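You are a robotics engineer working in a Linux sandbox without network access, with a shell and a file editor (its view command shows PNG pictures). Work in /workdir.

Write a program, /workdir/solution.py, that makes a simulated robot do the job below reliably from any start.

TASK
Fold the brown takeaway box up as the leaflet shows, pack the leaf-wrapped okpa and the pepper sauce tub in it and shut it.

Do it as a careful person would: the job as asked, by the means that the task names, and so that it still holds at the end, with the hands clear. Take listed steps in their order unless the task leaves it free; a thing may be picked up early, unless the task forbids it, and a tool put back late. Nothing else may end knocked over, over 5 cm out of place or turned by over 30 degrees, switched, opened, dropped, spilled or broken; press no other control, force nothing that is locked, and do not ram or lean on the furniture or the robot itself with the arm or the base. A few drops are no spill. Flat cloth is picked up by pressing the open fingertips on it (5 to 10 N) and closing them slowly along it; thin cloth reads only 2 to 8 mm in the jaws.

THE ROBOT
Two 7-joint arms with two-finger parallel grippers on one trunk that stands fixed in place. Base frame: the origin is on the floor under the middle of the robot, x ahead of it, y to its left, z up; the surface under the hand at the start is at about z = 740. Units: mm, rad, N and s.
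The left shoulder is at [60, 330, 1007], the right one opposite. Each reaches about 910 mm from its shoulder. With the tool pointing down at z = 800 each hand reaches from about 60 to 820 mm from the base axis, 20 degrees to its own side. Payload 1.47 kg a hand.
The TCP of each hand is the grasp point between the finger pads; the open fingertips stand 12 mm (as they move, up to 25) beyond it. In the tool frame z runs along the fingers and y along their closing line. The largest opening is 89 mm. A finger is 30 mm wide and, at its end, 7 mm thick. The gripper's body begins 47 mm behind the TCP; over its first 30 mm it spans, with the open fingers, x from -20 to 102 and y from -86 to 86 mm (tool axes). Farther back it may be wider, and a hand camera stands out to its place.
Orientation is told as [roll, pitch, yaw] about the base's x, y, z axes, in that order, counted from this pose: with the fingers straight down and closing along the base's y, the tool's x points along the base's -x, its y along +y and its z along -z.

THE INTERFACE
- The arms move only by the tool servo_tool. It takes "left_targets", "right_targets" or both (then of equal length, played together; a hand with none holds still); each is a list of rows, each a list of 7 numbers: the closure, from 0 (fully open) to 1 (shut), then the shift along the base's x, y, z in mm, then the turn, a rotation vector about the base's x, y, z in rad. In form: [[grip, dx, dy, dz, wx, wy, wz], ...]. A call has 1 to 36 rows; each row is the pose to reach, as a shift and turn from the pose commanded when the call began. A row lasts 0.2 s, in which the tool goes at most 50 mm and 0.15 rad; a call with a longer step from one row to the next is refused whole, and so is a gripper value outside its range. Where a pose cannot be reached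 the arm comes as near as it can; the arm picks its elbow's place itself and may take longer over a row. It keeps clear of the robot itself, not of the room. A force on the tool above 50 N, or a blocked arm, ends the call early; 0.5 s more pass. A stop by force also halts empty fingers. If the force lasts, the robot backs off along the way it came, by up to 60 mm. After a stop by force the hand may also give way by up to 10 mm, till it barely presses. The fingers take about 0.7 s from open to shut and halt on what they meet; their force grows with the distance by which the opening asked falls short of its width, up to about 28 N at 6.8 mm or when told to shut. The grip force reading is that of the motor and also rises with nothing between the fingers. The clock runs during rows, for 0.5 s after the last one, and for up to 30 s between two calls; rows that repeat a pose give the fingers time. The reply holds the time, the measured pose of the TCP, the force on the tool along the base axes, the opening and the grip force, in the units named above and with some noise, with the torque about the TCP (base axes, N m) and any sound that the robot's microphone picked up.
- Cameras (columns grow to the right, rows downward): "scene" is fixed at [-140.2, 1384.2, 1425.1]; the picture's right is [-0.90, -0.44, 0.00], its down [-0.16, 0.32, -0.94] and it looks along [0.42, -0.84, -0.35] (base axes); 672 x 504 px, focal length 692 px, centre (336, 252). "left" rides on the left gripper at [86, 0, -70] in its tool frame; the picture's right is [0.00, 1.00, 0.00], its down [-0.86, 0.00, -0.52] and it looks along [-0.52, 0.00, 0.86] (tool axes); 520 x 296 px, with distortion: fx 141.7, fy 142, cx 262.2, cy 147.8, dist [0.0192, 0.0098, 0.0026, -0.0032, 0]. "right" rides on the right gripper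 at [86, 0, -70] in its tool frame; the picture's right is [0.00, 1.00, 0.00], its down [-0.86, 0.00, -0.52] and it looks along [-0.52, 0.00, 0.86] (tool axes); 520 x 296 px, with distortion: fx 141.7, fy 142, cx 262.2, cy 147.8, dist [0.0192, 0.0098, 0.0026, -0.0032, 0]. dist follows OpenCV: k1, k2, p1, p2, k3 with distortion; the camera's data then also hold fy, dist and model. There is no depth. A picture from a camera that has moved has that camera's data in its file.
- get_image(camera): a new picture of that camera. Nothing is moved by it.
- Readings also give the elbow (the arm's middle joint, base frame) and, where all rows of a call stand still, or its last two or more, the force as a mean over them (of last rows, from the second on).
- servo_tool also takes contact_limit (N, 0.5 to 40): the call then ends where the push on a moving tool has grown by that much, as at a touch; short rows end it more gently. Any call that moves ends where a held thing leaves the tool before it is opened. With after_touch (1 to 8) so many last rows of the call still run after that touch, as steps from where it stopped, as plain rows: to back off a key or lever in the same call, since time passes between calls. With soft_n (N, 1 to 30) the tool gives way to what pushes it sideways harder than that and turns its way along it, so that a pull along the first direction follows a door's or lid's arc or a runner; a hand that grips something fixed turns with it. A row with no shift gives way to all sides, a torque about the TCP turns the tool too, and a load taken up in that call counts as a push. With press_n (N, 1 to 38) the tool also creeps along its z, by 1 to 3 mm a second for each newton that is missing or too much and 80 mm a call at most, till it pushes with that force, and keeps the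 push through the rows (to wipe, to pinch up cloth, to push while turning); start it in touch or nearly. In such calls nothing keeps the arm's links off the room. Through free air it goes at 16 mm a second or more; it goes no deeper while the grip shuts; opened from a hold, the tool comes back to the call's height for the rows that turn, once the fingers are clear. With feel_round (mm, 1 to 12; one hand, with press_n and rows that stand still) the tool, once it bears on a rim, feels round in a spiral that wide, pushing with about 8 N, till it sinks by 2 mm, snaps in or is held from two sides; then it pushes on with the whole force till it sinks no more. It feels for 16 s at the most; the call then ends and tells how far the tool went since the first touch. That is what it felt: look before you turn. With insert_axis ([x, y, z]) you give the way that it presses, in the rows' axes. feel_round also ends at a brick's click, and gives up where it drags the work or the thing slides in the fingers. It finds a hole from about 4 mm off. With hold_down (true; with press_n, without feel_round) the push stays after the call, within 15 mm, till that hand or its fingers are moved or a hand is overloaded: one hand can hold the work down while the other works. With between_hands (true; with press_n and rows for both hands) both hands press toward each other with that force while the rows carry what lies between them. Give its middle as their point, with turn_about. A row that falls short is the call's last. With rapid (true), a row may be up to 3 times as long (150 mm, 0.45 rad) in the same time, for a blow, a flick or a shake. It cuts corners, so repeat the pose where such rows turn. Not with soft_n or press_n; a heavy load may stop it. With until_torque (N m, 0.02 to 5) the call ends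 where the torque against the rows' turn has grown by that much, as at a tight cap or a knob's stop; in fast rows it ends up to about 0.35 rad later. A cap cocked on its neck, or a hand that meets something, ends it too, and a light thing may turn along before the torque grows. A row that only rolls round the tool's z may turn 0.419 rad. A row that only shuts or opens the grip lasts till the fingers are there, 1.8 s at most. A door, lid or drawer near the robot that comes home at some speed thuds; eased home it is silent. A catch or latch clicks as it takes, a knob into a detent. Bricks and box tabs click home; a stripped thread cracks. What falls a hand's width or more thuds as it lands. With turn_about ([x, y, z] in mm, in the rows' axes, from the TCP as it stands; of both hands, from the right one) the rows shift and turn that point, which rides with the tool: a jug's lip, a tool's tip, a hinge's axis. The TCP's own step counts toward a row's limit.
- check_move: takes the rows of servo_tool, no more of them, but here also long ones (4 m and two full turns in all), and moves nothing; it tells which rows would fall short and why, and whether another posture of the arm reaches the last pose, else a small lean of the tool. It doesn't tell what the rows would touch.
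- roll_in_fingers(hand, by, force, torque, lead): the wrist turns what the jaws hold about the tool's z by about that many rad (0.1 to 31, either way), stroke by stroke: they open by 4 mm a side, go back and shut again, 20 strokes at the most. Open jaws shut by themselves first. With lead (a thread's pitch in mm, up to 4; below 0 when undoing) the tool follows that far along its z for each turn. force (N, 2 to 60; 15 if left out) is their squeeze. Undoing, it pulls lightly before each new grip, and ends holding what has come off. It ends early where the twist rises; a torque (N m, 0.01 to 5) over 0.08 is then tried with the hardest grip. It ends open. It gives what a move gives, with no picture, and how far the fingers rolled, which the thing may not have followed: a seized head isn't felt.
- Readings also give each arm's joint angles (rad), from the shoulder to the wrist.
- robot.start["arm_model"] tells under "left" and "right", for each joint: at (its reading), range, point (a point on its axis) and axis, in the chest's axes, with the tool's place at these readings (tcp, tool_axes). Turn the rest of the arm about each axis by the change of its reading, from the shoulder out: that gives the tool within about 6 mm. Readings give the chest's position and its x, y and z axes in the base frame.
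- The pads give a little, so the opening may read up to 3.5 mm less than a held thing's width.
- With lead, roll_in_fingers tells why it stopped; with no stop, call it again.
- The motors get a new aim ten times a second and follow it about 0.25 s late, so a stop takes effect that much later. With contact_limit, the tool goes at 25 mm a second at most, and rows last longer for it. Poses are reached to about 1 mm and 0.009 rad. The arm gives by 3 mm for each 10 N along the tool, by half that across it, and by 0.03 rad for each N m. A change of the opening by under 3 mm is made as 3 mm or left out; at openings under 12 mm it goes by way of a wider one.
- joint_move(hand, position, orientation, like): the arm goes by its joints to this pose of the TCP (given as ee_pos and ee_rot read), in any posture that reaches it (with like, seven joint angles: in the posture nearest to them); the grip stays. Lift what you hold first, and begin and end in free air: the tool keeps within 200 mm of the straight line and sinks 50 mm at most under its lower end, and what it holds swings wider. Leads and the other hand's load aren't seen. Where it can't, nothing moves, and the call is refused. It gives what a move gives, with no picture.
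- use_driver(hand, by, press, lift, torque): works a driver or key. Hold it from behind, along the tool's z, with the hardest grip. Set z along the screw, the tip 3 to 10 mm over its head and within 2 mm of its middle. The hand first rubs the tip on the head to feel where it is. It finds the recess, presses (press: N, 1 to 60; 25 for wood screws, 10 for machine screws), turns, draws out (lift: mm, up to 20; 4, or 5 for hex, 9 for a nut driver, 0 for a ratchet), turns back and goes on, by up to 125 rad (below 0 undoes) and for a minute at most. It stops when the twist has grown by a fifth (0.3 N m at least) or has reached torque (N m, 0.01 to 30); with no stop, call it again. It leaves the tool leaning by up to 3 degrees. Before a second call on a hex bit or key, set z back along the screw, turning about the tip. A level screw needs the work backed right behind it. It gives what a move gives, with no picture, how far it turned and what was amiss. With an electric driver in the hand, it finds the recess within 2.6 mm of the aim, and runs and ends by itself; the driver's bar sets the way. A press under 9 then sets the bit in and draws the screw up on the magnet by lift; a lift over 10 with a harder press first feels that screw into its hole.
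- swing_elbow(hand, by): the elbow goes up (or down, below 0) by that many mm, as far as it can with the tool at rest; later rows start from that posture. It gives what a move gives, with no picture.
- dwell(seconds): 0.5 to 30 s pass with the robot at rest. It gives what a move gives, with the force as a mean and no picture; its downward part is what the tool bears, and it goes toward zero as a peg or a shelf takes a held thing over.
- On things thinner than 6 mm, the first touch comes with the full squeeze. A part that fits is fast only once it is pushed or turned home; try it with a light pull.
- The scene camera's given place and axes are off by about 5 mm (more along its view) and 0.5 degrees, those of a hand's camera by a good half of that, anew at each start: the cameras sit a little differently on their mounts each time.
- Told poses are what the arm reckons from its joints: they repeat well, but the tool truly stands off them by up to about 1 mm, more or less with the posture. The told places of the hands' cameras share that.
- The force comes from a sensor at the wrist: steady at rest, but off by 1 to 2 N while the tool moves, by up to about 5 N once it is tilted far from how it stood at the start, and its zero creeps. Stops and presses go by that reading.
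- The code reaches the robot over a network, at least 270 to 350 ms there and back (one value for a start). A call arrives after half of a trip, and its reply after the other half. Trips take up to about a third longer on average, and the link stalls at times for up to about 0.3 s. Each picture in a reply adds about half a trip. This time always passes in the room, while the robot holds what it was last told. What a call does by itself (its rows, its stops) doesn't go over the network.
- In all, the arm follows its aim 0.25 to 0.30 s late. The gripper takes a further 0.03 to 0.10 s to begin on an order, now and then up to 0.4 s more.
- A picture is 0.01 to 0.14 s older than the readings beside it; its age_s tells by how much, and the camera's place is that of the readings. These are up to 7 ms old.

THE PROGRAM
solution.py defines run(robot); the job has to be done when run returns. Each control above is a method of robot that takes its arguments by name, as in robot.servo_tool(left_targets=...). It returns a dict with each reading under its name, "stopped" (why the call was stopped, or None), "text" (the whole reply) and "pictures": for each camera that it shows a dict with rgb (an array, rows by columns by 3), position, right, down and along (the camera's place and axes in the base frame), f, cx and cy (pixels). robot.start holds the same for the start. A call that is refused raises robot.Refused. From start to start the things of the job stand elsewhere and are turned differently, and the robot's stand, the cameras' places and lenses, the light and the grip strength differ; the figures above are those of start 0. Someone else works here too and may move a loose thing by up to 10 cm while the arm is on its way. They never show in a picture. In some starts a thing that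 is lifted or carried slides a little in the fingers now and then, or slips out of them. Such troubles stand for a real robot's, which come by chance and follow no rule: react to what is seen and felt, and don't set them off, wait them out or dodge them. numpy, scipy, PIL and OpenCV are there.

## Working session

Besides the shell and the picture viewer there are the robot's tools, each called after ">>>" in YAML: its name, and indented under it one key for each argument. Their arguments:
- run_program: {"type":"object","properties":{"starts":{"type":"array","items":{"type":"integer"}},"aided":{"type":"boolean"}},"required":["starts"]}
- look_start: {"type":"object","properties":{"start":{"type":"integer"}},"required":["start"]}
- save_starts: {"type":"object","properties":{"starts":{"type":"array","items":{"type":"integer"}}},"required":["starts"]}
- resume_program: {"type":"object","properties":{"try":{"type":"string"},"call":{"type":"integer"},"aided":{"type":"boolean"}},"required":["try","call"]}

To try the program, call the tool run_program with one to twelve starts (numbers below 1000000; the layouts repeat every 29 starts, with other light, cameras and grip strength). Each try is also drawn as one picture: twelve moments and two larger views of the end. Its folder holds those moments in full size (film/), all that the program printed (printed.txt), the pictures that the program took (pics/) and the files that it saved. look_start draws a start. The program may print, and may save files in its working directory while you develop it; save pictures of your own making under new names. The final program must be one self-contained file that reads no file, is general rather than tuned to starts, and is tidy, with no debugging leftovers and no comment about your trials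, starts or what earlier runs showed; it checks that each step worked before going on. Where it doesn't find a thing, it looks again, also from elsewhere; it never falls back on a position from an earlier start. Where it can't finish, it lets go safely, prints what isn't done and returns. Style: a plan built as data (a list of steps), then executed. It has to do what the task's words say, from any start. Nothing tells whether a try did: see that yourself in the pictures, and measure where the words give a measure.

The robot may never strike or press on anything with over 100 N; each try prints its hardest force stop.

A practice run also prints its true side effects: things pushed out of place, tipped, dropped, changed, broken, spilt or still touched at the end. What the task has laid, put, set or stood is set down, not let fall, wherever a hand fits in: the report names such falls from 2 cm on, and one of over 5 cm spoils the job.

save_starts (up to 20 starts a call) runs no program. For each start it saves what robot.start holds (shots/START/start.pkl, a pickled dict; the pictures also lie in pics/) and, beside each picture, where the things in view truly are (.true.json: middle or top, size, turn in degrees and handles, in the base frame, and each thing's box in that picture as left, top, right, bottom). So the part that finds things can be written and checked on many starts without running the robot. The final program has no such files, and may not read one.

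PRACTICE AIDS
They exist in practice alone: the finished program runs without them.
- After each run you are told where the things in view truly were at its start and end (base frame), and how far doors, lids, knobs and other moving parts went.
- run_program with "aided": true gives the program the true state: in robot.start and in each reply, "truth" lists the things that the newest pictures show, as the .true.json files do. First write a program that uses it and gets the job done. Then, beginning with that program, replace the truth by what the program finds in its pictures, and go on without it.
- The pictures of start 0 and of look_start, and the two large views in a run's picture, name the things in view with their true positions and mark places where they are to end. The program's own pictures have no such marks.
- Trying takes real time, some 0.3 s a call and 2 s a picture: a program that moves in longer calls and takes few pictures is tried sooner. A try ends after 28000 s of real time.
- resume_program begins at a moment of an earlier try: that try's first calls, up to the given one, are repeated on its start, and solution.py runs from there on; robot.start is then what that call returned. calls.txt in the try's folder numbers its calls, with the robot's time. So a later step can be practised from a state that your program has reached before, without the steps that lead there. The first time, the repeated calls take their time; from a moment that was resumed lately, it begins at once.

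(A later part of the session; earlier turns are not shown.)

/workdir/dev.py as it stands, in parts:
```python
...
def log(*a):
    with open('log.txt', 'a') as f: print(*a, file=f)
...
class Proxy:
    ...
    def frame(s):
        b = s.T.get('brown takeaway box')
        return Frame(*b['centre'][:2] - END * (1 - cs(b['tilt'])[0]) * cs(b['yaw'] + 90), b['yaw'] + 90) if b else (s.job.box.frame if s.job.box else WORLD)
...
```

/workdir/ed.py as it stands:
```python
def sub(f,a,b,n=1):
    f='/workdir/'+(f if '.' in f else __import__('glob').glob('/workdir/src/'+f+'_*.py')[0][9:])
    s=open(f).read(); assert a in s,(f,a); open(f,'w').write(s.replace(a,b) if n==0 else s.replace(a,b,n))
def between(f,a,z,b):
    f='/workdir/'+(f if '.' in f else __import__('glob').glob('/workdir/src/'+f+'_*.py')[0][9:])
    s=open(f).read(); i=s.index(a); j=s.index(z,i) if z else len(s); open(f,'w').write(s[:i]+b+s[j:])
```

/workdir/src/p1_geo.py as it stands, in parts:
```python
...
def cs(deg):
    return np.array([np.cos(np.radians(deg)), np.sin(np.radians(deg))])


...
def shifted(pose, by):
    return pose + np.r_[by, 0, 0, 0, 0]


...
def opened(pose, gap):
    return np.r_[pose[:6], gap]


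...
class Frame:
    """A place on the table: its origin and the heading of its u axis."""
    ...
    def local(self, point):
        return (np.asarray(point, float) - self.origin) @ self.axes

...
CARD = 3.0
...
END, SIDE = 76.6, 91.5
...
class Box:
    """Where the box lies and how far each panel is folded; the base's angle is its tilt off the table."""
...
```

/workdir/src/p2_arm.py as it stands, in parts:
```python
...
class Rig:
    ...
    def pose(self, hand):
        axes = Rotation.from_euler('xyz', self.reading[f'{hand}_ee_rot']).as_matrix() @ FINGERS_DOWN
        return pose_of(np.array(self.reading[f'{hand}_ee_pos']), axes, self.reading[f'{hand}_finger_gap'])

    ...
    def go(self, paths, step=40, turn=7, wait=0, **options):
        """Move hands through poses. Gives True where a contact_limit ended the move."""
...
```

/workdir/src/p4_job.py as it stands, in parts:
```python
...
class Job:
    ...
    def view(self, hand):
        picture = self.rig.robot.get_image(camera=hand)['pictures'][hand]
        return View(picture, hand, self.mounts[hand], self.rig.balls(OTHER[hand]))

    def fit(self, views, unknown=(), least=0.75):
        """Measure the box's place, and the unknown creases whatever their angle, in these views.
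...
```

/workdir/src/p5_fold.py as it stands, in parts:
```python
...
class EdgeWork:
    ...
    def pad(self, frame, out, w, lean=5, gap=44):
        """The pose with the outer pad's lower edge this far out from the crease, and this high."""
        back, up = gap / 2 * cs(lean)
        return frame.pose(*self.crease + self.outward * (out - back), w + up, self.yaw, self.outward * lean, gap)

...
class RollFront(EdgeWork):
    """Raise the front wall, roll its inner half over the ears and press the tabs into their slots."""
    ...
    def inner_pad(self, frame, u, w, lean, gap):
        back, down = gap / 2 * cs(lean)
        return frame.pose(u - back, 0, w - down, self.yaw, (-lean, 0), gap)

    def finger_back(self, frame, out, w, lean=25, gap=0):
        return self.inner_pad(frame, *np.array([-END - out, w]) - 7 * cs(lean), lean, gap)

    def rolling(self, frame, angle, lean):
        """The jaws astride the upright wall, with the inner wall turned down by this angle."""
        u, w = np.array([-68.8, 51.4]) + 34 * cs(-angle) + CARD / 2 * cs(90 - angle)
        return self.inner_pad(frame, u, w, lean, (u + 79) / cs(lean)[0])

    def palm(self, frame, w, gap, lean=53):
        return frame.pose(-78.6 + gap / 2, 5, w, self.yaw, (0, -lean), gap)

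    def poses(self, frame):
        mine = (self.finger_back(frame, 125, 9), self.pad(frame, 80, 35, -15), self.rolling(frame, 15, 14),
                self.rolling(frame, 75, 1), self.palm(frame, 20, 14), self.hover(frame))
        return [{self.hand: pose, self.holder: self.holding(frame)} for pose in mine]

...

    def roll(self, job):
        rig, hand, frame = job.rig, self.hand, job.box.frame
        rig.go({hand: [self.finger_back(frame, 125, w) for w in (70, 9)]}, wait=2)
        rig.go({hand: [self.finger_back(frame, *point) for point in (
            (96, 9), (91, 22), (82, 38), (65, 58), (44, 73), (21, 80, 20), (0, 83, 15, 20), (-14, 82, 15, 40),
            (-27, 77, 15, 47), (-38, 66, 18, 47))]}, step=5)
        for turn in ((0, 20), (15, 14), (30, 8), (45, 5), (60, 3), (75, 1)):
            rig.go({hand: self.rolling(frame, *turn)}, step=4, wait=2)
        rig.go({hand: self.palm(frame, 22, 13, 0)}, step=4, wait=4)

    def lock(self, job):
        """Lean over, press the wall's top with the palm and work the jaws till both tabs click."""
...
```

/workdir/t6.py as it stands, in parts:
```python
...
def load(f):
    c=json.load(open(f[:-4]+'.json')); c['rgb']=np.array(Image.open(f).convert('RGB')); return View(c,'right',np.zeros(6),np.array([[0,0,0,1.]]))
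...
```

```bash
cd /workdir && ./P 064_start16 176 215 150; cat src/p4_job.py
```

```text
176 P l:35,0,2.8 g0 F-9,7,32
177 P l:36,0,2.9 g0 F-4,3,30
   fit r err 0.2,-0.5,-0.1 share 0.98 doubt 0.5 
179 s r:-167,1,6.6 g44
180 s r:-167,1,2.6 g44
181 s r:-167,1,2.6 g44
182 s r:-167,1,2.4 g44 F0,-1,4
183 P r:-158,2,8.6 g46 G4.9 F-10,-1,0 IW=2 WT=2 box=487,203,10,t0
184 P r:-154,1,16.5 g47 G9.4 F-18,-1,4 IW=10 WT=10 box=492,205,10,t0
185 P r:-150,1,23.1 g47 G9.4 F-17,1,7 IW=18 WT=15
186 P r:-144,1,29.1 g47 G9.9 F-16,1,11 IW=32 WT=13
187 s r:-124,-0,47.2 g35 F-5,6,11 IW=73 WT=6
188 s r:-160,-8,97.9 g44 IW=35 WT=0
   fit r err 0.3,-1.2,-0.2 share 0.94 doubt 0.7 
190 s r:-207,-1,5.6 g0
191 s r:-85,0,72.8 g43
192 s r:-67,0,55.8 g46
193 s r:-56,-0,44.5 g46
194 s r:-56,-0,38.0 g46
195 s r:-58,-0,32.5 g41 ARMS12
196 s r:-59,-0,26.1 g35
197 s r:-62,0,20.8 g28
198 s r:-67,-0,18.3 g21
199 s r:-69,5,21.5 g13
200 s r:-70,5,32.1 g13
201 P r:-69,12,17.0 g10 F-6,2,36 RS=92
202 P r:-70,11,16.9 g2 F-6,-0,36
203 P r:-68,12,16.7 g15 F-5,2,37 RFE=89
204 P r:-70,11,17.1 g0 F-4,3,36
205 P r:-68,12,16.7 g15 F-5,3,35
206 P r:-70,11,16.9 g0 F-5,2,36
207 P r:-68,12,16.8 g15 F-5,3,36
208 s r:-71,4,25.5 g18 F-1,7,14 RS=81
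209 s r:-69,-2,86.1 g21 RFE=87 RS=79
   FAILED the tabs do not click home
210 s r:-68,-3,130.4 g21
211 s l:43,2,112.8 g0 box=490,205,10,t0
212 J r:-104,-362,289.8 g21
213 s r:-105,-363,289.1 g0
214 J l:-12,-2,157.6 g0
215 s l:-12,-2,170.0 g89
   fit l err 0.5,-0.0,0.1 share 1.0 doubt 0.5  IW 34/35
== step 3 raise the front wall and lock it call 216 t=522
   chose [485. 205.  10.] RollFront{'hand': 'right', 'yaw': -90} room 15 0.0s
# ---------------------------------------------------------------- the workplace
ROOMY = 15.0                            # clearance beyond which one way is as good as another


class Job:
    """The robot, and what it knows of the box and of the things round it."""

    def __init__(self, robot):
        self.rig = Rig(robot)
        self.mounts = {hand: np.zeros(6) for hand in HANDS}
        self.box = self.board = self.leaflet = None
        self.room = cKDTree([[2000, 0, 0]])
        self.packed = {}                # the foods in the tray, and their u
        self.surveyed, self.overviews = False, 0

    # ---- moving through free air

    def clearance(self, poses, floor=-np.inf):
        """The least spare reach and room of hands at these pairs of poses; it stops at floor."""
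        least = ROOMY
        for pair in poses:
            shapes = []
            for hand, pose in pair.items():
                arm = self.rig.arms[hand]
                joints = arm.solve(pose)
                if joints is None:
                    return -np.inf
                shapes.append(arm.balls(joints, pose[6]))
                least = min(least, arm.spare_reach(pose), 70 * arm.spare_turn(joints), gap_to(self.room, shapes[-1]))
            if len(shapes) == 2:
                least = min(least, gap_between(*shapes))
            if least <= floor:
                break
        return least

    def is_free(self, hand, stops):
        """Whether the arm can swing through these joint angles."""
        other, opening = self.rig.balls(OTHER[hand]), self.rig.aims[hand][6]
        card = cKDTree(self.box.placed()) if self.box else self.room
        gaps = []
        for first, second in pairwise([self.rig.joints(hand), *stops]):
            for joints in np.linspace(first, second, int(np.abs(second - first).max() / 0.1) + 2):
                balls = self.rig.arms[hand].balls(joints, opening)
                gaps.append([gap_between(balls, other), gap_to(self.room, balls), gap_to(card, balls),
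                             (balls[:-5, 2] - balls[:-5, 3]).min() - TABLE, balls[:, 1].min() - ELBOW_LIMIT + 40])
        at_ends = np.min([gaps[0], gaps[-1]], axis=0).clip(max=40)
        return (np.min(gaps, axis=0) > at_ends - 0.4 * np.abs(at_ends) - 1).all()

    def routes(self, hand, pose):
        """Lists of joint angles that lead to the pose: straight, then over the top."""
        arm, joints = self.rig.arms[hand], self.rig.joints(hand)

        def above(end, height, near):
            stops = (arm.solve(shifted(end, rise * Z), near) for rise in np.arange(TABLE + height - end[2], 0, -40))
            return next((stop for stop in stops if stop is not None), near)

        for height, near in ((260, None), (360, None), (260, joints), (360, joints)):
            goal, parked = arm.solve(pose, near), arm.solve(PARKED[hand])
            if goal is not None:
                up, down = above(self.rig.pose(hand), height, joints), above(pose, height, goal)
                yield from ([*vias, goal] for vias in ([], [up], [down], [up, down], [up, parked, down]))

    def travel(self, hand, pose):
        self.make_room(hand, [pose])
        for attempt in range(2):
            for stops in self.routes(hand, pose):
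                if self.is_free(hand, stops):
                    for stop in stops:
                        self.rig.swing(hand, stop)
                    if abs(self.rig.aims[hand][6] - pose[6]) > 3:
                        self.rig.go({hand: pose}, wait=3)
                    return
            if attempt == 0 and OTHER[hand] not in self.rig.holding and pose is not PARKED[hand]:
                self.park(OTHER[hand])
        raise Failed(f'there is no free way for the {hand} arm')

    def park(self, hand):
        if np.linalg.norm(self.rig.aims[hand][:3] - PARKED[hand][:3]) > 30:
            self.travel(hand, PARKED[hand])

    def make_room(self, hand, poses):
        """Park the other arm if it is idle and near to where this one is going."""
        other, arm = OTHER[hand], self.rig.arms[hand]
        if other in self.rig.holding or poses[0] is PARKED[hand]:
            return
        for pose in poses:
            joints = arm.solve(pose)
            if joints is not None and gap_between(arm.balls(joints, pose[6]), self.rig.balls(other)) < ROOMY:
                self.park(other)

    def let_go(self):
        """Open whatever pinches the box and take both hands off it."""
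        for hand in sorted(HANDS, key=lambda hand: hand in self.rig.holding):
            self.rig.settle(hand)
            if self.rig.reading[f'{hand}_finger_force'] > 3 and self.rig.pose(hand)[6] > 1.5:
                self.rig.grip(hand, min(OPEN, self.rig.pose(hand)[6] + 14))
            if hand in self.rig.holding or self.rig.aims[hand][2] < TABLE + 100:
                self.rig.withdraw(hand)

    # ---- looking

    def view(self, hand):
        picture = self.rig.robot.get_image(camera=hand)['pictures'][hand]
        return View(picture, hand, self.mounts[hand], self.rig.balls(OTHER[hand]))

    def fit(self, views, unknown=(), least=0.75):
        """Measure the box's place, and the unknown creases whatever their angle, in these views.

        At least this share of its outline has to be found where the fit puts it.
        """
        views = [view.without(board_points(self.board)) for view in views]
        box, best = self.box, None
        for attempt in range(3):
            if attempt:
                box = search_box(views, box if attempt == 1 else self.box, anywhere=attempt > 1)
            box = guess_angles(views, box, unknown)
            slack = {name: 8 if name in unknown else 2 for name, angle in box.angles.items() if angle}
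            box, share, doubt = fit_box(views, box, slack)
            if share > least and doubt < 2:
                best, least = box, share
            if best and least > 0.75:
                break
        if best is None:
            raise Failed('the box is not where it should be')
        self.box = best

    def look(self, *hands):
        """Measure the box's place from where the hands are, though they may see little of it."""
        expected = self.box.frame
        self.fit([self.view(hand) for hand in hands], least=0.5)
        if expected.distance_to(self.box.frame) > 30:
            raise Failed('the box has moved')

    def outlook(self, hand, yaw, u=0, w=170):
        """A pose from which the hand's camera looks down on the box, or as near to it as it gets."""
        for nearer in range(0, 300, 25):
            pose = self.box.frame.pose(*np.array([u, 0]) + 15 * cs(yaw), w, yaw, gap=OPEN)
            way = (self.rig.arms[hand].shoulder - pose[:3]) * [1, 1, 0]
            pose = shifted(pose, nearer * way / np.linalg.norm(way))
            if self.clearance([{hand: pose}]) >= ROOMY:
                return pose
        return None

    def views_from(self, hand, yaws, u=0, w=170):
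        """Views of the box, one after the other, with the hand turned to those yaws that it can take."""
        poses = [pose for pose in (self.outlook(hand, yaw, u, w) for yaw in yaws) if pose is not None]
        if not poses:
            raise Failed(f'the {hand} camera cannot get over the box')
        for pose in poses:
            if gap_between(np.array([[*pose[:3], 120]]), self.rig.balls(OTHER[hand])) < 0:
                self.park(OTHER[hand])
            self.travel(hand, pose)
            yield self.view(hand)

    def inspect(self, unknown=(), u=0):
        """Measure the box from above, with more views till they suffice."""
        views = []
        for view in islice(self.views_from('left', (180, 90, 0, -90), u), 3):
            views.append(view)
            try:
                return self.fit(views, unknown)
            except Failed:
                continue
        self.fit(views, unknown, least=0.6)

    def floor(self, place):
        """How high the ground is at this place."""
        return BOARD_TOP if np.abs(self.board.local(place.origin)).max() < 90 else CARD

    def seek(self, food):
        """Look for a piece of food over the board, then on the way to the box, and then round the board."""
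        board, box = self.board.origin, self.box.frame.origin
        for spot in (board, (board + box) / 2, box, board - 100 * X, board + 100 * X, board - 120 * Y):
            for yaw in (-90, 0):
                pose = WORLD.pose(*spot[:2], 190, yaw, gap=OPEN)
                if self.clearance([{'right': pose}]) > 0:
                    self.travel('right', pose)
                    place = food.find(self.view('right'), self.floor)
                    if place is not None:
                        return place
        raise Failed(f'the {food.name} is not to be seen')

    def note_packed(self, food, place):
        """Whether food at this place lies in the tray and leaves its other half free."""
        ends = self.box.frame.local(place.point(np.outer([-1, 1], X) * (food.length - FOOD_WIDTH) / 2))
        if (np.abs(ends[:, :2]) < np.array([END, SIDE]) - FOOD_WIDTH / 2 + 3).all() and abs(ends[:, 0].mean()) > 22:
            self.packed[food.name] = ends[:, 0].mean()
        return food.name in self.packed

    def check_packed(self, food):
        view = next(self.views_from('right', (0, -90, 90, 180)))
        self.fit([view], least=0.5)
        place = food.find(view, self.floor)
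        if place is not None:
            self.note_packed(food, place)

    def overview(self):
        """Pictures of the whole table from high up, each time from somewhat other places."""
        views, aside = [], 35 * cs(110 * self.overviews) * (self.overviews > 0)
        self.overviews += 1
        for hand, *place, yaw in (('right', 380, -150, 0), ('right', 420, -100, -90),
                                  ('left', 400, 260, 5), ('left', 430, 440, 30)):
            self.travel(hand, WORLD.pose(*place + aside, 280, yaw, gap=OPEN))
            views.append(self.view(hand))
        return views

    def find_again(self, unknown):
        try:
            self.inspect(unknown)
        except Failed:
            self.fit(self.overview(), unknown)

    def survey(self):
        """Find the blank and the things round it, and learn how the cameras sit on the hands."""
        views = self.overview()
        self.box = fit_box(views, search_box(views, Box(WORLD), anywhere=True))[0]
        self.board, leaflet = find_board(views, self.box), find_leaflet(views)
        if self.board is None or leaflet is None:
            raise Failed('the board or the leaflet is not to be seen')
        self.leaflet = cKDTree(leaflet_points(leaflet))
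        self.room = cKDTree(np.vstack([board_points(self.board), self.leaflet.data, cloth_points(views)]))
        for hand in ('right', 'left'):
            views = list(islice(self.views_from(hand, SIGN[hand] * np.array([0, 90, 180, 270, 45, 135]), 20, 130), 3))
            self.box, share, _ = fit_box(views, search_box(views[-1:], self.box), calibrate=True)
            if share < 0.82:
                self.mounts[hand][:] = 0
                raise Failed('the blank does not lie still')
        self.surveyed = True
```

```bash
cd /workdir && cat > xlib.py <<'EOF'
def tell_tip(job, lean, hand='right'):
    T = PX.T; F = PX.frame(); rig = job.rig
    fw, wt, iw = (T[n]['now'] for n in ('front wall', 'wall top', 'inner wall')) if 'wall top' in T else (0, 0, 0)
    d = lambda a: np.array([-cs(a)[0], cs(a)[1]])
    c3 = np.array([-END, 1.5]) + 50 * d(fw) + 6.8 * d(fw + wt); e = d(fw + wt + iw); n = d(fw + wt + iw + 90)
    p = rig.pose(hand); c = F.local(p[:3])[[0, 2]]
    o = '      FW %.1f WT %.1f IW %.1f total %.0f' % (fw, wt, iw, fw + wt + iw)
    for name, k in (('outer', -p[6] / 2), ('inner', p[6] / 2), ('back', p[6] / 2 + 7)):
        q = c + k * cs(lean) - c3
        o += ' | %s d%.0f pen%.1f' % (name, q @ e, q @ n + 1.5)
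    log(o)
EOF
python3 - <<'EOF'
import pickle,glob
st=pickle.load(open('/workdir/runs/066_start16/state_end.pkl','rb'))
for k,v in st['T'].items(): print(k,{a:b for a,b in v.items() if a!='name'})
EOF
cat build.py
```

```text
brown takeaway box {'centre': [492.0, 203.0, 741.0], 'size': [183.0, 153.0, 3.0], 'yaw': -80.0, 'tilt': 0, 'foot_top_z': [740.0, 743.0]}
leaf-wrapped okpa {'centre': [502.0, -212.0, 765.0], 'size': [115.0, 53.0, 32.0], 'yaw': -78.0, 'tilt': 1, 'foot_top_z': [748.0, 781.0]}
inside {'top': [494.0, 203.0, 743.0], 'size': [156.0, 116.0], 'yaw': -80.0}
pepper sauce tub {'centre': [416.0, -226.0, 764.0], 'size': [53.0, 53.0, 31.0], 'yaw': -81.0, 'tilt': 0, 'foot_top_z': [749.0, 780.0]}
back wall {'centre': [592.0, 221.0, 742.0], 'moves': 'turns', 'axis': [0.18, -0.98, 0.0], 'pivot': [568.0, 217.0, 741.0], 'now': 0.3, 'shut_open': [90.0, 0.0]}
right back ear {'centre': [577.0, 151.0, 770.0], 'handles': [[574.0, 172.0, 768.0]], 'moves': 'turns', 'axis': [0.02, -0.12, 0.99], 'pivot': [581.0, 123.0, 767.0], 'now': 88.6, 'shut_open': [90.0, 0.0]}
right side {'centre': [509.0, 110.0, 766.0], 'moves': 'turns', 'axis': [-0.98, -0.18, 0.0], 'pivot': [509.0, 113.0, 741.0], 'now': 83.1, 'shut_open': [90.0, 0.0]}
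lid {'centre': [687.0, 239.0, 742.0], 'moves': 'turns', 'axis': [0.18, -0.98, 0.0], 'pivot': [617.0, 226.0, 742.0], 'now': -0.4, 'shut_open': [90.0, 0.0]}
right lid wing {'centre': [710.0, 135.0, 742.0], 'handles': [[724.0, 122.0, 742.0]], 'moves': 'turns', 'axis': [-0.98, -0.18, 0.0], 'pivot': [703.0, 153.0, 742.0], 'now': 0.1, 'shut_open': [90.0, 0.0]}
left back ear {'centre': [554.0, 281.0, 768.0], 'handles': [[558.0, 259.0, 760.0]], 'moves': 'turns', 'axis': [0.01, -0.08, -1.0], 'pivot': [547.0, 308.0, 767.0], 'now': 87.9, 'shut_open': [90.0, 0.0]}
left side {'centre': [475.0, 295.0, 767.0], 'moves': 'turns', 'axis': [0.98, 0.18, 0.0], 'pivot': [476.0, 293.0, 741.0], 'now': 85.6, 'shut_open': [90.0, 0.0]}
front wall {'centre': [402.0, 186.0, 761.0], 'moves': 'turns', 'axis': [-0.18, 0.98, 0.0], 'pivot': [417.0, 189.0, 741.0], 'now': 51.9, 'shut_open': [90.0, 0.0]}
left lid wing {'centre': [671.0, 344.0, 742.0], 'handles': [[680.0, 360.0, 742.0]], 'moves': 'turns', 'axis': [0.98, 0.18, 0.0], 'pivot': [672.0, 324.0, 742.0], 'now': 0.2, 'shut_open': [90.0, 0.0]}
right front ear {'centre': [431.0, 125.0, 770.0], 'handles': [[425.0, 148.0, 768.0]], 'moves': 'turns', 'axis': [-0.02, 0.12, -0.99], 'pivot': [437.0, 97.0, 767.0], 'now': 87.1, 'shut_open': [90.0, 0.0]}
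lid flap {'centre': [779.0, 255.0, 742.0], 'handles': [[792.0, 257.0, 742.0]], 'moves': 'turns', 'axis': [0.17, -0.98, 0.0], 'pivot': [758.0, 251.0, 742.0], 'now': 0.0, 'shut_open': [90.0, 0.0]}
wall top {'centre': [385.0, 183.0, 784.0], 'moves': 'turns', 'axis': [-0.18, 0.98, 0.0], 'pivot': [387.0, 184.0, 781.0], 'now': 1.5, 'shut_open': [90.0, 0.0]}
inner wall {'centre': [389.0, 184.0, 810.0], 'handles': [[393.0, 185.0, 826.0]], 'moves': 'turns', 'axis': [-0.18, 0.98, 0.0], 'pivot': [383.0, 183.0, 786.0], 'now': 51.3, 'shut_open': [90.0, 0.0]}
serving board {'centre': [461.0, -219.0, 744.0], 'size': [170.0, 180.0, 9.0], 'yaw': -81.0, 'tilt': 0, 'foot_top_z': [740.0, 749.0]}
left front ear {'centre': [409.0, 253.0, 769.0], 'handles': [[413.0, 230.0, 760.0]], 'moves': 'turns', 'axis': [-0.01, 0.08, 1.0], 'pivot': [403.0, 282.0, 767.0], 'now': 89.7, 'shut_open': [90.0, 0.0]}
box leaflet {'centre': [788.0, -190.0, 873.0], 'size': [420.0, 193.0, 265.0], 'yaw': -109.0, 'tilt': 0, 'foot_top_z': [740.0, 1005.0]}
"""build.py            dev build;  build.py final;  build.py RUN TAG [exp.py]  resume build;  build.py - - exp.py"""
import sys,glob,pickle,base64,py_compile
src=''.join(open(f).read() for f in sorted(glob.glob('/workdir/src/p*.py')))
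a=sys.argv[1:]
if a[:1]!=['final']:
    dev=open('/workdir/dev.py').read()
    if a and a[0]!='-':
        d=glob.glob(f'/workdir/runs/{a[0]}*')[0]; raw=open(f'{d}/state_{a[1]}.pkl','rb').read(); st=pickle.loads(raw)
        dev=dev.replace('STATE = None','STATE = pickle.loads(base64.b64decode(%r))'%base64.b64encode(raw))
        line=[l for l in open(d+'/calls.txt') if l.split()[0]==str(st['call'])]
        print('resume try',d.split('/')[-1],'call',st['call'],'t=%.1f'%st['time'],line)
    src+=dev
    if len(a)>2: src+=open(a[2]).read()
open('/workdir/solution.py','w').write(src); py_compile.compile('/workdir/solution.py',doraise=True)
```

View /workdir/runs/066_start16/film.png

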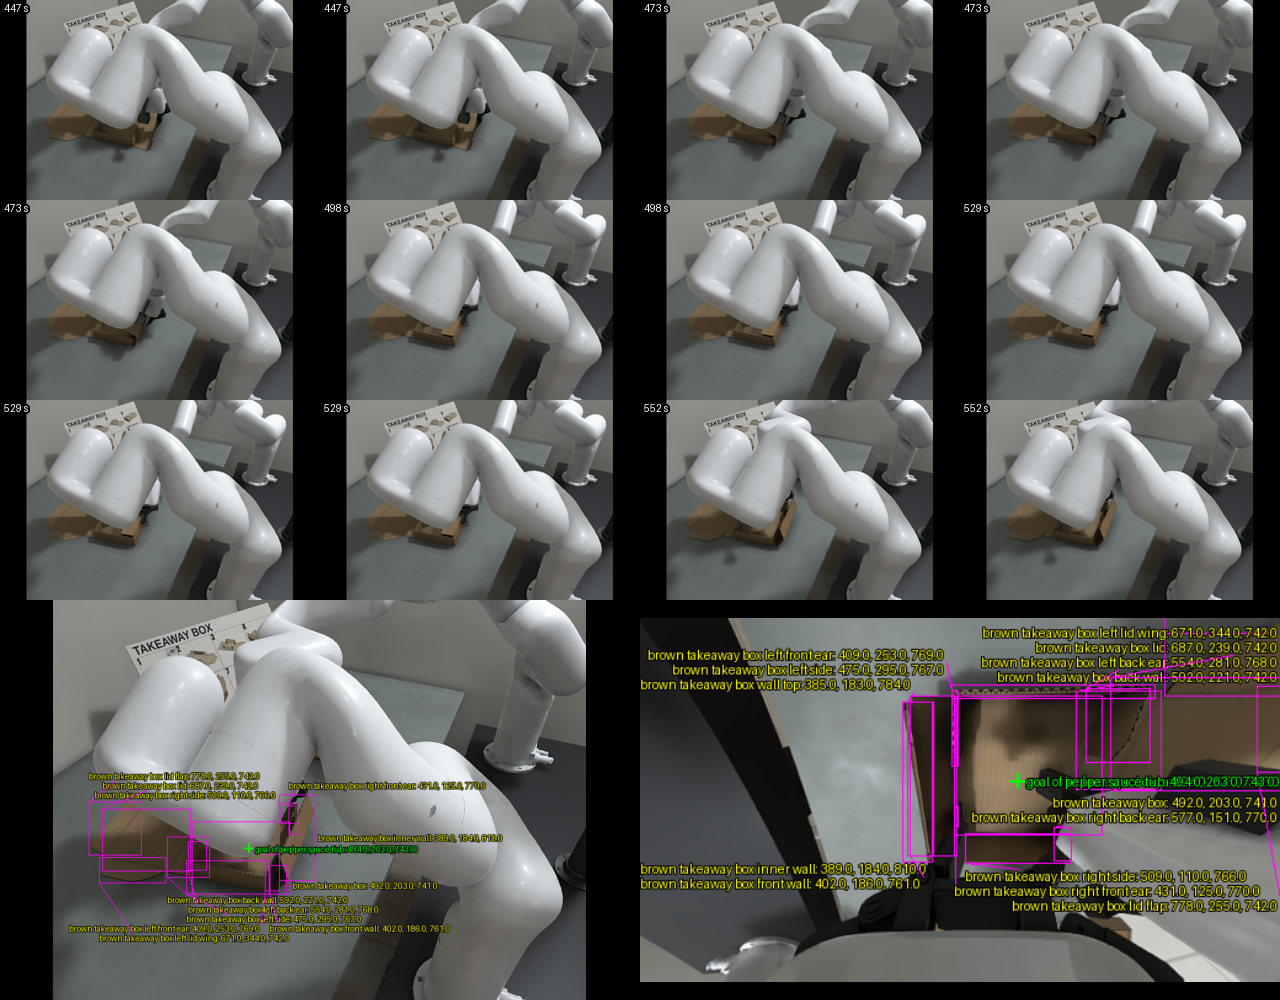

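```bash
cd /workdir && cat xlib.py > x3.py && cat >> x3.py <<'EOF'
def experiment(job):
    rig = job.rig; way = RollFront(); hand = 'right'
    PX.n = 188
    job.box = Box(Frame(490, 205, 10), job.box.angles | {'inner wall': 33})
    rig.aims = {'left': opened(rig.pose('left'), 0), 'right': opened(rig.pose('right'), 44)}
    job.fit([job.view(hand)], least=0.5)
    frame = job.box.frame
    rig.go({hand: [way.finger_back(frame, 120, w) for w in (70, 9)]}, wait=2)
    for a, r, lean in ((5, 100, 28), (9, 86, 35), (17, 80, 35), (28, 77, 35), (40, 77, 35), (52, 77, 32), (65, 77, 28), (80, 77, 24), (95, 77, 20), (108, 77, 15), (117, 76, 10)):
        rig.go({hand: way.finger_back(frame, *r * cs(a), lean, 0)}, step=4, wait=1)
        tell_tip(job, lean)
        if a in (65, 95, 117): job.view(hand)
    u, w = np.array([-END, 0]) + [-1, 1] * cs(117) * 76 - 7 * cs(10)
    for lean, gap in ((5, 0), (5, 25), (5, 50), (12, 50)):
        rig.go({hand: way.inner_pad(frame, u, w, lean, gap)}, step=4, wait=3)
        tell_tip(job, lean)
    job.view(hand)
    for turn in ((0, 20), (15, 14), (30, 8), (45, 5), (60, 3), (75, 1)):
        rig.go({hand: way.rolling(frame, *turn)}, step=4, wait=2)
        tell_tip(job, turn[1])
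    rig.go({hand: way.palm(frame, 22, 13, 0)}, step=4, wait=4)
    way.lock(job)
EOF
python3 build.py 064_start16 3 x3.py
```

```text
resume try 064_start16 call 159 t=391.5 ['159 391.8 s get_image\n']
```

>>> resume_program:
  try: "064_start16"
  call: 188
  aided: true

```text
start 16: the program ran to its end; ended at 524 s after 35 calls; force stops 0; side effects: order box is still touched; picture: runs/067_start16/film.png
truly, at the start (base frame, mm): brown takeaway box middle [406.0, 77.0, 741.0], turned -5.0 degrees; leaf-wrapped okpa middle [502.0, -212.0, 765.0], turned -78.0 degrees; brown takeaway box inside top [406.0, 79.0, 743.0], turned -5.0 degrees; pepper sauce tub middle [416.0, -226.0, 764.0], turned -81.0 degrees; brown takeaway box back wall middle [415.0, 178.0, 741.0], turned to -0.0 degrees (shut 90.0, open 0.0); brown takeaway box right back ear middle [531.0, 167.0, 741.0], turned to 0.0 degrees (shut 90.0, open 0.0); brown takeaway box right side middle [522.0, 67.0, 741.0], turned to 0.0 degrees (shut 90.0, open 0.0); brown takeaway box lid middle [424.0, 274.0, 741.0], turned to 0.0 degrees (shut 90.0, open 0.0); brown takeaway box right lid wing middle [530.0, 268.0, 741.0], turned to 0.0 degrees (shut 90.0, open 0.0); brown takeaway box left back ear middle [299.0, 188.0, 741.0], turned to 0.0 degrees (shut 90.0, open 0.0); brown takeaway box left side middle [290.0, 87.0, 741.0], turned to 0.0 degrees (shut 90.0, open 0.0); brown takeaway box front wall middle [397.0, -24.0, 741.0], turned to -0.0 degrees (shut 90.0, open 0.0); brown takeaway box left lid wing middle [318.0, 287.0, 741.0], turned to 0.0 degrees (shut 90.0, open 0.0); brown takeaway box right front ear middle [513.0, -35.0, 741.0], turned to -0.0 degrees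 (shut 90.0, open 0.0); brown takeaway box lid flap middle [432.0, 366.0, 741.0], turned to 0.0 degrees (shut 90.0, open 0.0); brown takeaway box wall top middle [394.0, -53.0, 741.0], turned to -0.0 degrees (shut 90.0, open 0.0)
truly, at the end (base frame, mm): brown takeaway box middle [492.0, 205.0, 741.0], turned -80.0 degrees; brown takeaway box inside top [494.0, 206.0, 743.0], turned -80.0 degrees; brown takeaway box wall top middle [420.0, 193.0, 792.0], turned to 86.2 degrees (shut 90.0, open 0.0); brown takeaway box back wall middle [593.0, 222.0, 741.0], turned to 0.3 degrees (shut 90.0, open 0.0); brown takeaway box right back ear middle [576.0, 155.0, 767.0], turned to 88.7 degrees (shut 90.0, open 0.0); brown takeaway box left back ear middle [555.0, 281.0, 767.0], turned to 87.9 degrees (shut 90.0, open 0.0); brown takeaway box inner wall middle [424.0, 194.0, 767.0], turned to 93.0 degrees (shut 90.0, open 0.0); brown takeaway box front wall middle [416.0, 192.0, 767.0], turned to 89.4 degrees (shut 90.0, open 0.0); brown takeaway box right side middle [508.0, 115.0, 767.0], turned to 89.2 degrees (shut 90.0, open 0.0); brown takeaway box left side middle [477.0, 296.0, 767.0], turned to 89.2 degrees (shut 90.0, open 0.0); brown takeaway box left front ear middle [409.0, 255.0, 767.0], turned to 89.6 degrees (shut 90.0, open 0.0); brown takeaway box right front ear middle [430.0, 131.0, 767.0], turned to 89.6 degrees (shut 90.0, open 0.0); brown takeaway box lid middle [688.0, 238.0, 742.0], turned to -0.3 degrees (shut 90.0, open 0.0); brown takeaway box right lid wing middle [709.0, 134.0, 742.0], turned to 0.1 degrees (shut 90.0, open 0.0); brown takeaway box left lid wing middle [673.0, 344.0, 742.0], turned to 0.2 degrees (shut 90.0, open 0.0); brown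 takeaway box lid flap middle [778.0, 254.0, 742.0], turned to 0.0 degrees (shut 90.0, open 0.0)
truly, parts that move: brown takeaway box back wall turns from 90 (shut) to 0 (open) degrees: -0 at the start, -0 to 0.3 on the way, 0.3 at the end; brown takeaway box right back ear turns from 90 (shut) to 0 (open) degrees: 0 at the start, 0 to 88.7 on the way, 88.7 at the end; brown takeaway box right side turns from 90 (shut) to 0 (open) degrees: 0 at the start, 0 to 89.2 on the way, 89.2 at the end; brown takeaway box lid turns from 90 (shut) to 0 (open) degrees: 0 at the start, -0.3 to 0 on the way, -0.3 at the end; brown takeaway box right lid wing turns from 90 (shut) to 0 (open) degrees: 0 at the start, 0 to 0.1 on the way, 0.1 at the end; brown takeaway box left back ear turns from 90 (shut) to 0 (open) degrees: 0 at the start, 0 to 88 on the way, 87.9 at the end; brown takeaway box left side turns from 90 (shut) to 0 (open) degrees: 0 at the start, 0 to 89.2 on the way, 89.2 at the end; brown takeaway box front wall turns from 90 (shut) to 0 (open) degrees: -0 at the start, -0 to 90.5 on the way, 89.4 at the end
t=524 {'FW': 89, 'IW': 93, 'LBE': 88, 'LFE': 90, 'LS': 89, 'RBE': 89, 'RFE': 90, 'RS': 89, 'WT': 86}
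```

```bash
cd /workdir && grep -v "^   fit" runs/067_start16/log.txt | cut -c1-150; ls runs/067_start16/pics
```

```text
190 s r:-203,-1,5.5 g0 IW=35 LBE=88 LFE=90 LS=86 RBE=89 RFE=87 RS=84 box=493,205,10,t0 OK=-63,-412,25,y-88,t1 TUB=-150,-411,24,y-91,t0
191 s r:-182,0,5.1 g0
      FW -0.0 WT 1.0 IW 35.0 total 36 | outer d41 pen-24.0 | inner d41 pen-24.0 | back d38 pen-17.7
192 s r:-167,0,9.5 g0 FW=2 IW=39 WT=2
      FW 2.3 WT 1.9 IW 38.6 total 43 | outer d29 pen-17.6 | inner d29 pen-17.6 | back d27 pen-10.8
193 s r:-159,1,19.5 g0 FW=6 IW=46 WT=4
      FW 5.7 WT 3.9 IW 45.7 total 55 | outer d24 pen-12.8 | inner d24 pen-12.8 | back d24 pen-5.8
194 s r:-150,0,31.4 g0 FW=14 IW=50 WT=6
      FW 13.9 WT 5.9 IW 49.6 total 69 | outer d21 pen-10.6 | inner d21 pen-10.6 | back d23 pen-3.8
195 s r:-141,1,45.1 g0 F-2,-1,-1 FW=22 IW=53
      FW 22.3 WT 6.8 IW 52.6 total 82 | outer d23 pen-8.0 | inner d23 pen-8.0 | back d26 pen-1.7
196 s r:-130,0,57.1 g0 FW=32 IW=55
      FW 32.0 WT 7.3 IW 55.1 total 94 | outer d24 pen-6.0 | inner d24 pen-6.0 | back d28 pen-0.3
197 s r:-115,-0,67.0 g0 F-2,1,0 FW=41 IW=58 WT=8
      FW 41.2 WT 8.0 IW 58.5 total 108 | outer d27 pen-3.3 | inner d27 pen-3.3 | back d32 pen1.6
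199 s r:-97,-0,73.0 g0 F-2,-1,2 FW=55 IW=60
      FW 55.3 WT 8.4 IW 60.1 total 124 | outer d27 pen-2.5 | inner d27 pen-2.5 | back d33 pen1.2
200 s r:-76,-0,74.7 g0 F-1,-1,2 FW=70
      FW 70.4 WT 8.6 IW 60.0 total 139 | outer d26 pen-1.3 | inner d26 pen-1.3 | back d33 pen1.2
202 s r:-60,-0,72.1 g0 F-0,-1,2 FW=84
      FW 83.6 WT 8.6 IW 60.8 total 153 | outer d26 pen-1.0 | inner d26 pen-1.0 | back d33 pen0.5
203 s r:-49,0,67.2 g0 F-2,-0,2 FW=90 IW=64 RFE=91 WT=10
      FW 90.5 WT 10.3 IW 63.5 total 164 | outer d27 pen-0.3 | inner d27 pen-0.3 | back d34 pen0.4
205 s r:-47,-1,67.8 g0 F-1,0,3
      FW 90.5 WT 9.5 IW 64.3 total 164 | outer d29 pen-0.3 | inner d29 pen-0.3 | back d36 pen1.0
206 s r:-59,-0,67.1 g25 F1,-0,3 IW=66
      FW 89.8 WT 9.8 IW 65.6 total 165 | outer d6 pen-4.9 | inner d31 pen-0.6 | back d38 pen0.6
207 s r:-71,-0,66.5 g50 F1,-1,3 FW=88 RFE=89
      FW 88.3 WT 9.6 IW 67.3 total 165 | outer d-17 pen-9.2 | inner d33 pen-0.7 | back d40 pen0.5
208 s r:-71,-0,62.6 g50 F0,-0,3
      FW 88.4 WT 9.4 IW 67.3 total 165 | outer d-18 pen-2.5 | inner d32 pen0.0 | back d39 pen0.4
210 s r:-56,0,47.3 g48 F-1,-1,4 FW=90 IW=82 RFE=91 WT=12
      FW 90.5 WT 12.4 IW 82.2 total 185 | outer d-2 pen20.8 | inner d42 pen0.4 | back d48 pen-2.6
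211 s r:-56,-0,40.9 g46 F-0,-0,4 IW=97
      FW 90.5 WT 12.2 IW 96.7 total 199 | outer d4 pen24.2 | inner d42 pen-1.1 | back d48 pen-4.9
212 s r:-57,0,34.3 g40 F-0,-0,3 ARMS12 IW=110 WT=10
      FW 90.5 WT 9.7 IW 110.1 total 210 | outer d12 pen25.6 | inner d43 pen0.6 | back d49 pen-3.8
213 s r:-59,0,30.0 g36 F0,0,4 IW=118
      FW 90.5 WT 11.1 IW 118.0 total 220 | outer d17 pen25.9 | inner d43 pen0.6 | back d48 pen-4.3
214 s r:-62,0,27.9 g32 F-0,-1,8 IW=122 WT=15
      FW 89.9 WT 15.1 IW 121.8 total 227 | outer d21 pen24.7 | inner d41 pen0.5 | back d46 pen-4.8
215 s r:-65,0,24.3 g25 F-0,-2,8 IW=125 RS=86 WT=23
      FW 90.2 WT 23.4 IW 125.0 total 239 | outer d27 pen22.3 | inner d39 pen0.5 | back d43 pen-5.5
216 s r:-69,1,22.6 g18 F-1,-6,4 WT=39
217 s r:-70,2,31.1 g15 F-1,-5,-0 IW=122 WT=47
218 P r:-72,3,24.7 g12 F-8,-13,36 IW=107 LS=88 RS=88 WT=69
219 P r:-73,4,23.3 g10 F-9,-14,36 IW=102 WT=78
220 P r:-70,4,21.6 g15 F-9,-11,36 IW=93 WT=88 j[-0.2  1.2  1.   2.  -0.5  0.1 -1. ] heard: click, click
221 D l:35,0,2.9 g0 F5,2,29 r:-70,5,21.7 g15 F-8,-10,35
222 s r:-72,6,25.1 g18 F-4,1,9
223 s r:-68,4,89.5 g21 WT=86
== end call 223 t=524 {'FW': 89, 'IW': 93, 'LBE': 88, 'LFE': 90, 'LS': 89, 'RBE': 89, 'RFE': 90, 'RS': 89, 'WT': 86}
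232_right.json
232_right.png
241_right.json
241_right.png
245_right.json
245_right.png
248_right.json
248_right.png
253_right.json
253_right.png
```

```bash
cd /workdir
python3 - <<'EOF'
import sys; sys.path.insert(0,'/workdir')
from ed import *
between('p5', "    def finger_back(self", "    def palm(self", '''    def finger_back(self, frame, bearing, distance, lean, gap=0):
        """The pose with the back of the inner fingertip at this bearing and distance from the wall's foot."""
        out, w = distance * cs(bearing)
        return self.inner_pad(frame, *np.array([-END - out, w]) - 7 * cs(lean), lean, gap)

    def rolling(self, frame, angle, lean):
        """The jaws astride the upright wall, with the inner wall turned down by this angle."""
        u, w = np.array([-68.8, 51.4]) + min(31 + angle / 15, 34) * cs(-angle) + CARD / 2 * cs(90 - angle)
        return self.inner_pad(frame, u, w, lean, (u + 79) / cs(lean)[0])

''')
between('p5', "    def roll(self, job)", "        for turn in ((0, 20)", '''    def roll(self, job):
        """Push the wall upright with the shut fingers, open them across it and turn the inner wall down."""
        rig, hand, frame = job.rig, self.hand, job.box.frame
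        under = self.finger_back(frame, 4.3, 120, 25)
        rig.go({hand: [shifted(under, 60 * Z), under]}, wait=2)
        rig.go({hand: [self.finger_back(frame, *point) for point in (
            (5, 100, 28), (9, 86, 35), (17, 80, 35), (28, 77, 35), (40, 77, 35), (52, 77, 32), (65, 77, 28),
            (80, 77, 24), (95, 77, 20), (108, 77, 15), (117, 76, 8))]}, step=4, wait=1)
        rig.go({hand: [self.finger_back(frame, 117, 75, 5, gap) for gap in (0, 12, 25, 38, 50, 50, 50)]}, wait=2)
        rig.go({hand: self.finger_back(frame, 117, 75, 12, 50)}, step=4, wait=1)
''')
sub('p5', '''        mine = (self.finger_back(frame, 125, 9), self.pad(frame, 80, 35, -15), self.rolling(frame, 15, 14),
''','''        mine = (self.finger_back(frame, 9, 86, 35), self.pad(frame, 80, 35, -15), self.rolling(frame, 15, 14),
''')
EOF
cat ed.py; sed -n '/^class RollFront/,$p' src/p5_fold.py | head -60; grep -n "FAILED\|REFUSED\|== step" runs/064_start6/log.txt | cut -c1-170
```

```text
def sub(f,a,b,n=1):
    f='/workdir/'+(f if '.' in f else __import__('glob').glob('/workdir/src/'+f+'_*.py')[0][9:])
    s=open(f).read(); assert a in s,(f,a); open(f,'w').write(s.replace(a,b) if n==0 else s.replace(a,b,n))
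def between(f,a,z,b):
    f='/workdir/'+(f if '.' in f else __import__('glob').glob('/workdir/src/'+f+'_*.py')[0][9:])
    s=open(f).read(); i=s.index(a); j=s.index(z,i) if z else len(s); open(f,'w').write(s[:i]+b+s[j:])
class RollFront(EdgeWork):
    """Raise the front wall, roll its inner half over the ears and press the tabs into their slots."""

    def __init__(self):
        super().__init__('right', -90, (-END, 0), (-1, 0), 105.4, (35, 0, 90, (22, 0)))

    def inner_pad(self, frame, u, w, lean, gap):
        back, down = gap / 2 * cs(lean)
        return frame.pose(u - back, 0, w - down, self.yaw, (-lean, 0), gap)

    def finger_back(self, frame, bearing, distance, lean, gap=0):
        """The pose with the back of the inner fingertip at this bearing and distance from the wall's foot."""
        out, w = distance * cs(bearing)
        return self.inner_pad(frame, *np.array([-END - out, w]) - 7 * cs(lean), lean, gap)

    def rolling(self, frame, angle, lean):
        """The jaws astride the upright wall, with the inner wall turned down by this angle."""
        u, w = np.array([-68.8, 51.4]) + min(31 + angle / 15, 34) * cs(-angle) + CARD / 2 * cs(90 - angle)
        return self.inner_pad(frame, u, w, lean, (u + 79) / cs(lean)[0])

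    def palm(self, frame, w, gap, lean=53):
        return frame.pose(-78.6 + gap / 2, 5, w, self.yaw, (0, -lean), gap)

    def poses(self, frame):
        mine = (self.finger_back(frame, 9, 86, 35), self.pad(frame, 80, 35, -15), self.rolling(frame, 15, 14),
                self.rolling(frame, 75, 1), self.palm(frame, 20, 14), self.hover(frame))
        return [{self.hand: pose, self.holder: self.holding(frame)} for pose in mine]

    def kink(self, job):
        """Bend the inner wall up. The pad pushes hard and slanting down, so that the other creases stay flat."""
        rig, hand, frame = job.rig, self.hand, job.box.frame
        if not self.catch(job, 11, (2, 4, 6)):
            raise Failed('the edge of the inner wall does not come up')
        for stage in ((98, 16, -2), (94, 24, -12), (88, 31, -15)):
            rig.go({hand: self.pad(frame, *stage)}, step=1.5, turn=2, wait=1,
                   press_n=21, insert_axis=frame.axes[:, 0].tolist())
        rig.go({hand: [self.pad(frame, 76, 38, -12, 38), self.pad(frame, 66, 45, -5, 34)]}, step=3, turn=3, wait=2)
        rig.go({hand: [self.pad(frame, 95, 45), self.pad(frame, 115, 45), self.hover(frame)]}, wait=2)
        rig.settle(hand)
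        job.box = job.box.with_angles({'inner wall': 33})
        job.look(hand)

    def roll(self, job):
        """Push the wall upright with the shut fingers, open them across it and turn the inner wall down."""
        rig, hand, frame = job.rig, self.hand, job.box.frame
        under = self.finger_back(frame, 4.3, 120, 25)
        rig.go({hand: [shifted(under, 60 * Z), under]}, wait=2)
        rig.go({hand: [self.finger_back(frame, *point) for point in (
            (5, 100, 28), (9, 86, 35), (17, 80, 35), (28, 77, 35), (40, 77, 35), (52, 77, 32), (65, 77, 28),
            (80, 77, 24), (95, 77, 20), (108, 77, 15), (117, 76, 8))]}, step=4, wait=1)
        rig.go({hand: [self.finger_back(frame, 117, 75, 5, gap) for gap in (0, 12, 25, 38, 50, 50, 50)]}, wait=2)
        rig.go({hand: self.finger_back(frame, 117, 75, 12, 50)}, step=4, wait=1)
        for turn in ((0, 20), (15, 14), (30, 8), (45, 5), (60, 3), (75, 1)):
            rig.go({hand: self.rolling(frame, *turn)}, step=4, wait=2)
        rig.go({hand: self.palm(frame, 22, 13, 0)}, step=4, wait=4)

    def lock(self, job):
        """Lean over, press the wall's top with the palm and work the jaws till both tabs click."""
        rig, hand, frame = job.rig, self.hand, job.box.frame
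        rig.go({hand: [self.palm(frame, 26, 13, 25), self.palm(frame, 33, 13)]}, step=3, turn=4, wait=2)
16:== step 0 raise the sides call 22 t=44 {}
47:== step 0 raise the sides call 52 t=117 {'LBE': -10, 'LFE': -10, 'LS': 86}
92:== step 1 turn the right ears in call 95 t=219 {'LBE': -10, 'LFE': -10, 'LS': 86, 'RBE': -7, 'RFE': -7, 'RS': 85}
134:== step 2 turn the left ears in call 134 t=319 {'LBE': -10, 'LFE': -10, 'LS': 86, 'RBE': 88, 'RFE': 88, 'RS': 85}
179:== step 3 raise the front wall and lock it call 176 t=428 {'LBE': 87, 'LFE': 88, 'LS': 86, 'RBE': 88, 'RFE': 88, 'RS': 85}
202:   FAILED a pose is out of reach
205:   REFUSED joint_move it found no way there; nothing moved
206:   FAILED joint_move was refused: it found no way there; nothing moved
207:   REFUSED joint_move it found no way there; nothing moved
208:   FAILED joint_move was refused: it found no way there; nothing moved
210:   REFUSED joint_move it found no way there; nothing moved
211:   FAILED joint_move was refused: it found no way there; nothing moved
219:== step 3 raise the front wall and lock it call 211 t=496 {'IW': 36, 'LBE': 87, 'LFE': 88, 'LS': 86, 'RBE': 88, 'RFE': 88, 'RS': 85}
260:   FAILED the tabs do not click home
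268:== step 3 raise the front wall and lock it call 257 t=612 {'IW': 36, 'LBE': 87, 'LFE': 87, 'LS': 86, 'RBE': 88, 'RFE': 88, 'RS': 82}
291:   FAILED stopped in row 6 (right hand): the force on the tool passed its limit at 51 N (the readings are from after the stop); the commanded pose is now the measured
300:== step 3 raise the front wall and lock it call 287 t=679 {'FW': 53, 'IW': 43, 'LBE': 87, 'LFE': 88, 'LS': 84, 'RBE': 88, 'RFE': 88, 'RS': 85, 'WT': 15}
344:== step 4 raise the back wall call 329 t=783 {'FW': 89, 'IW': 92, 'LBE': 87, 'LFE': 90, 'LS': 89, 'RBE': 88, 'RFE': 90, 'RS': 89, 'WT': 88}
369:== step 5 fold the left wing call 351 t=847 {'BW': 42, 'FW': 89, 'IW': 92, 'LBE': 86, 'LFE': 90, 'LS': 89, 'RBE': 87, 'RFE': 90, 'RS': 89, 'WT': 88}
408:== step 6 fold the flap call 388 t=939 {'BW': 39, 'FW': 89, 'IW': 92, 'LBE': 86, 'LFE': 90, 'LLW': 95, 'LS': 89, 'RBE': 87, 'RFE': 90, 'RS': 89, 'WT': 87}
449:== step 7 fold the right wing call 427 t=1035 {'BW': 37, 'FW': 89, 'IW': 92, 'LBE': 86, 'LFE': 90, 'LLW': 95, 'LS': 89, 'LF': 74, 'RBE': 87, 'RFE': 90, 'RS': 89, 'WT'
489:== step 8 set the tray down call 465 t=1130 {'BW': 37, 'FW': 89, 'IW': 92, 'LBE': 86, 'LFE': 90, 'LLW': 95, 'LS': 89, 'LF': 73, 'RBE': 87, 'RFE': 90, 'RLW': 96, 'RS':
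516:== step 9 pack the okpa call 489 t=1192 {'BW': 38, 'FW': 89, 'IW': 92, 'LBE': 86, 'LFE': 90, 'LLW': 95, 'LS': 89, 'LF': 73, 'RBE': 86, 'RFE': 90, 'RLW': 96, 'RS': 89,
554:== step 10 pack the sauce tub call 523 t=1264 {'BW': 38, 'FW': 89, 'IW': 92, 'LBE': 86, 'LFE': 90, 'LLW': 95, 'LS': 89, 'LF': 73, 'RBE': 86, 'RFE': 90, 'RLW': 96, 'RS
591:== step 11 shut the lid call 556 t=1339 {'BW': 37, 'FW': 89, 'IW': 92, 'LBE': 86, 'LFE': 90, 'LLW': 95, 'LS': 89, 'LF': 73, 'RBE': 86, 'RFE': 90, 'RLW': 96, 'RS': 89,
```

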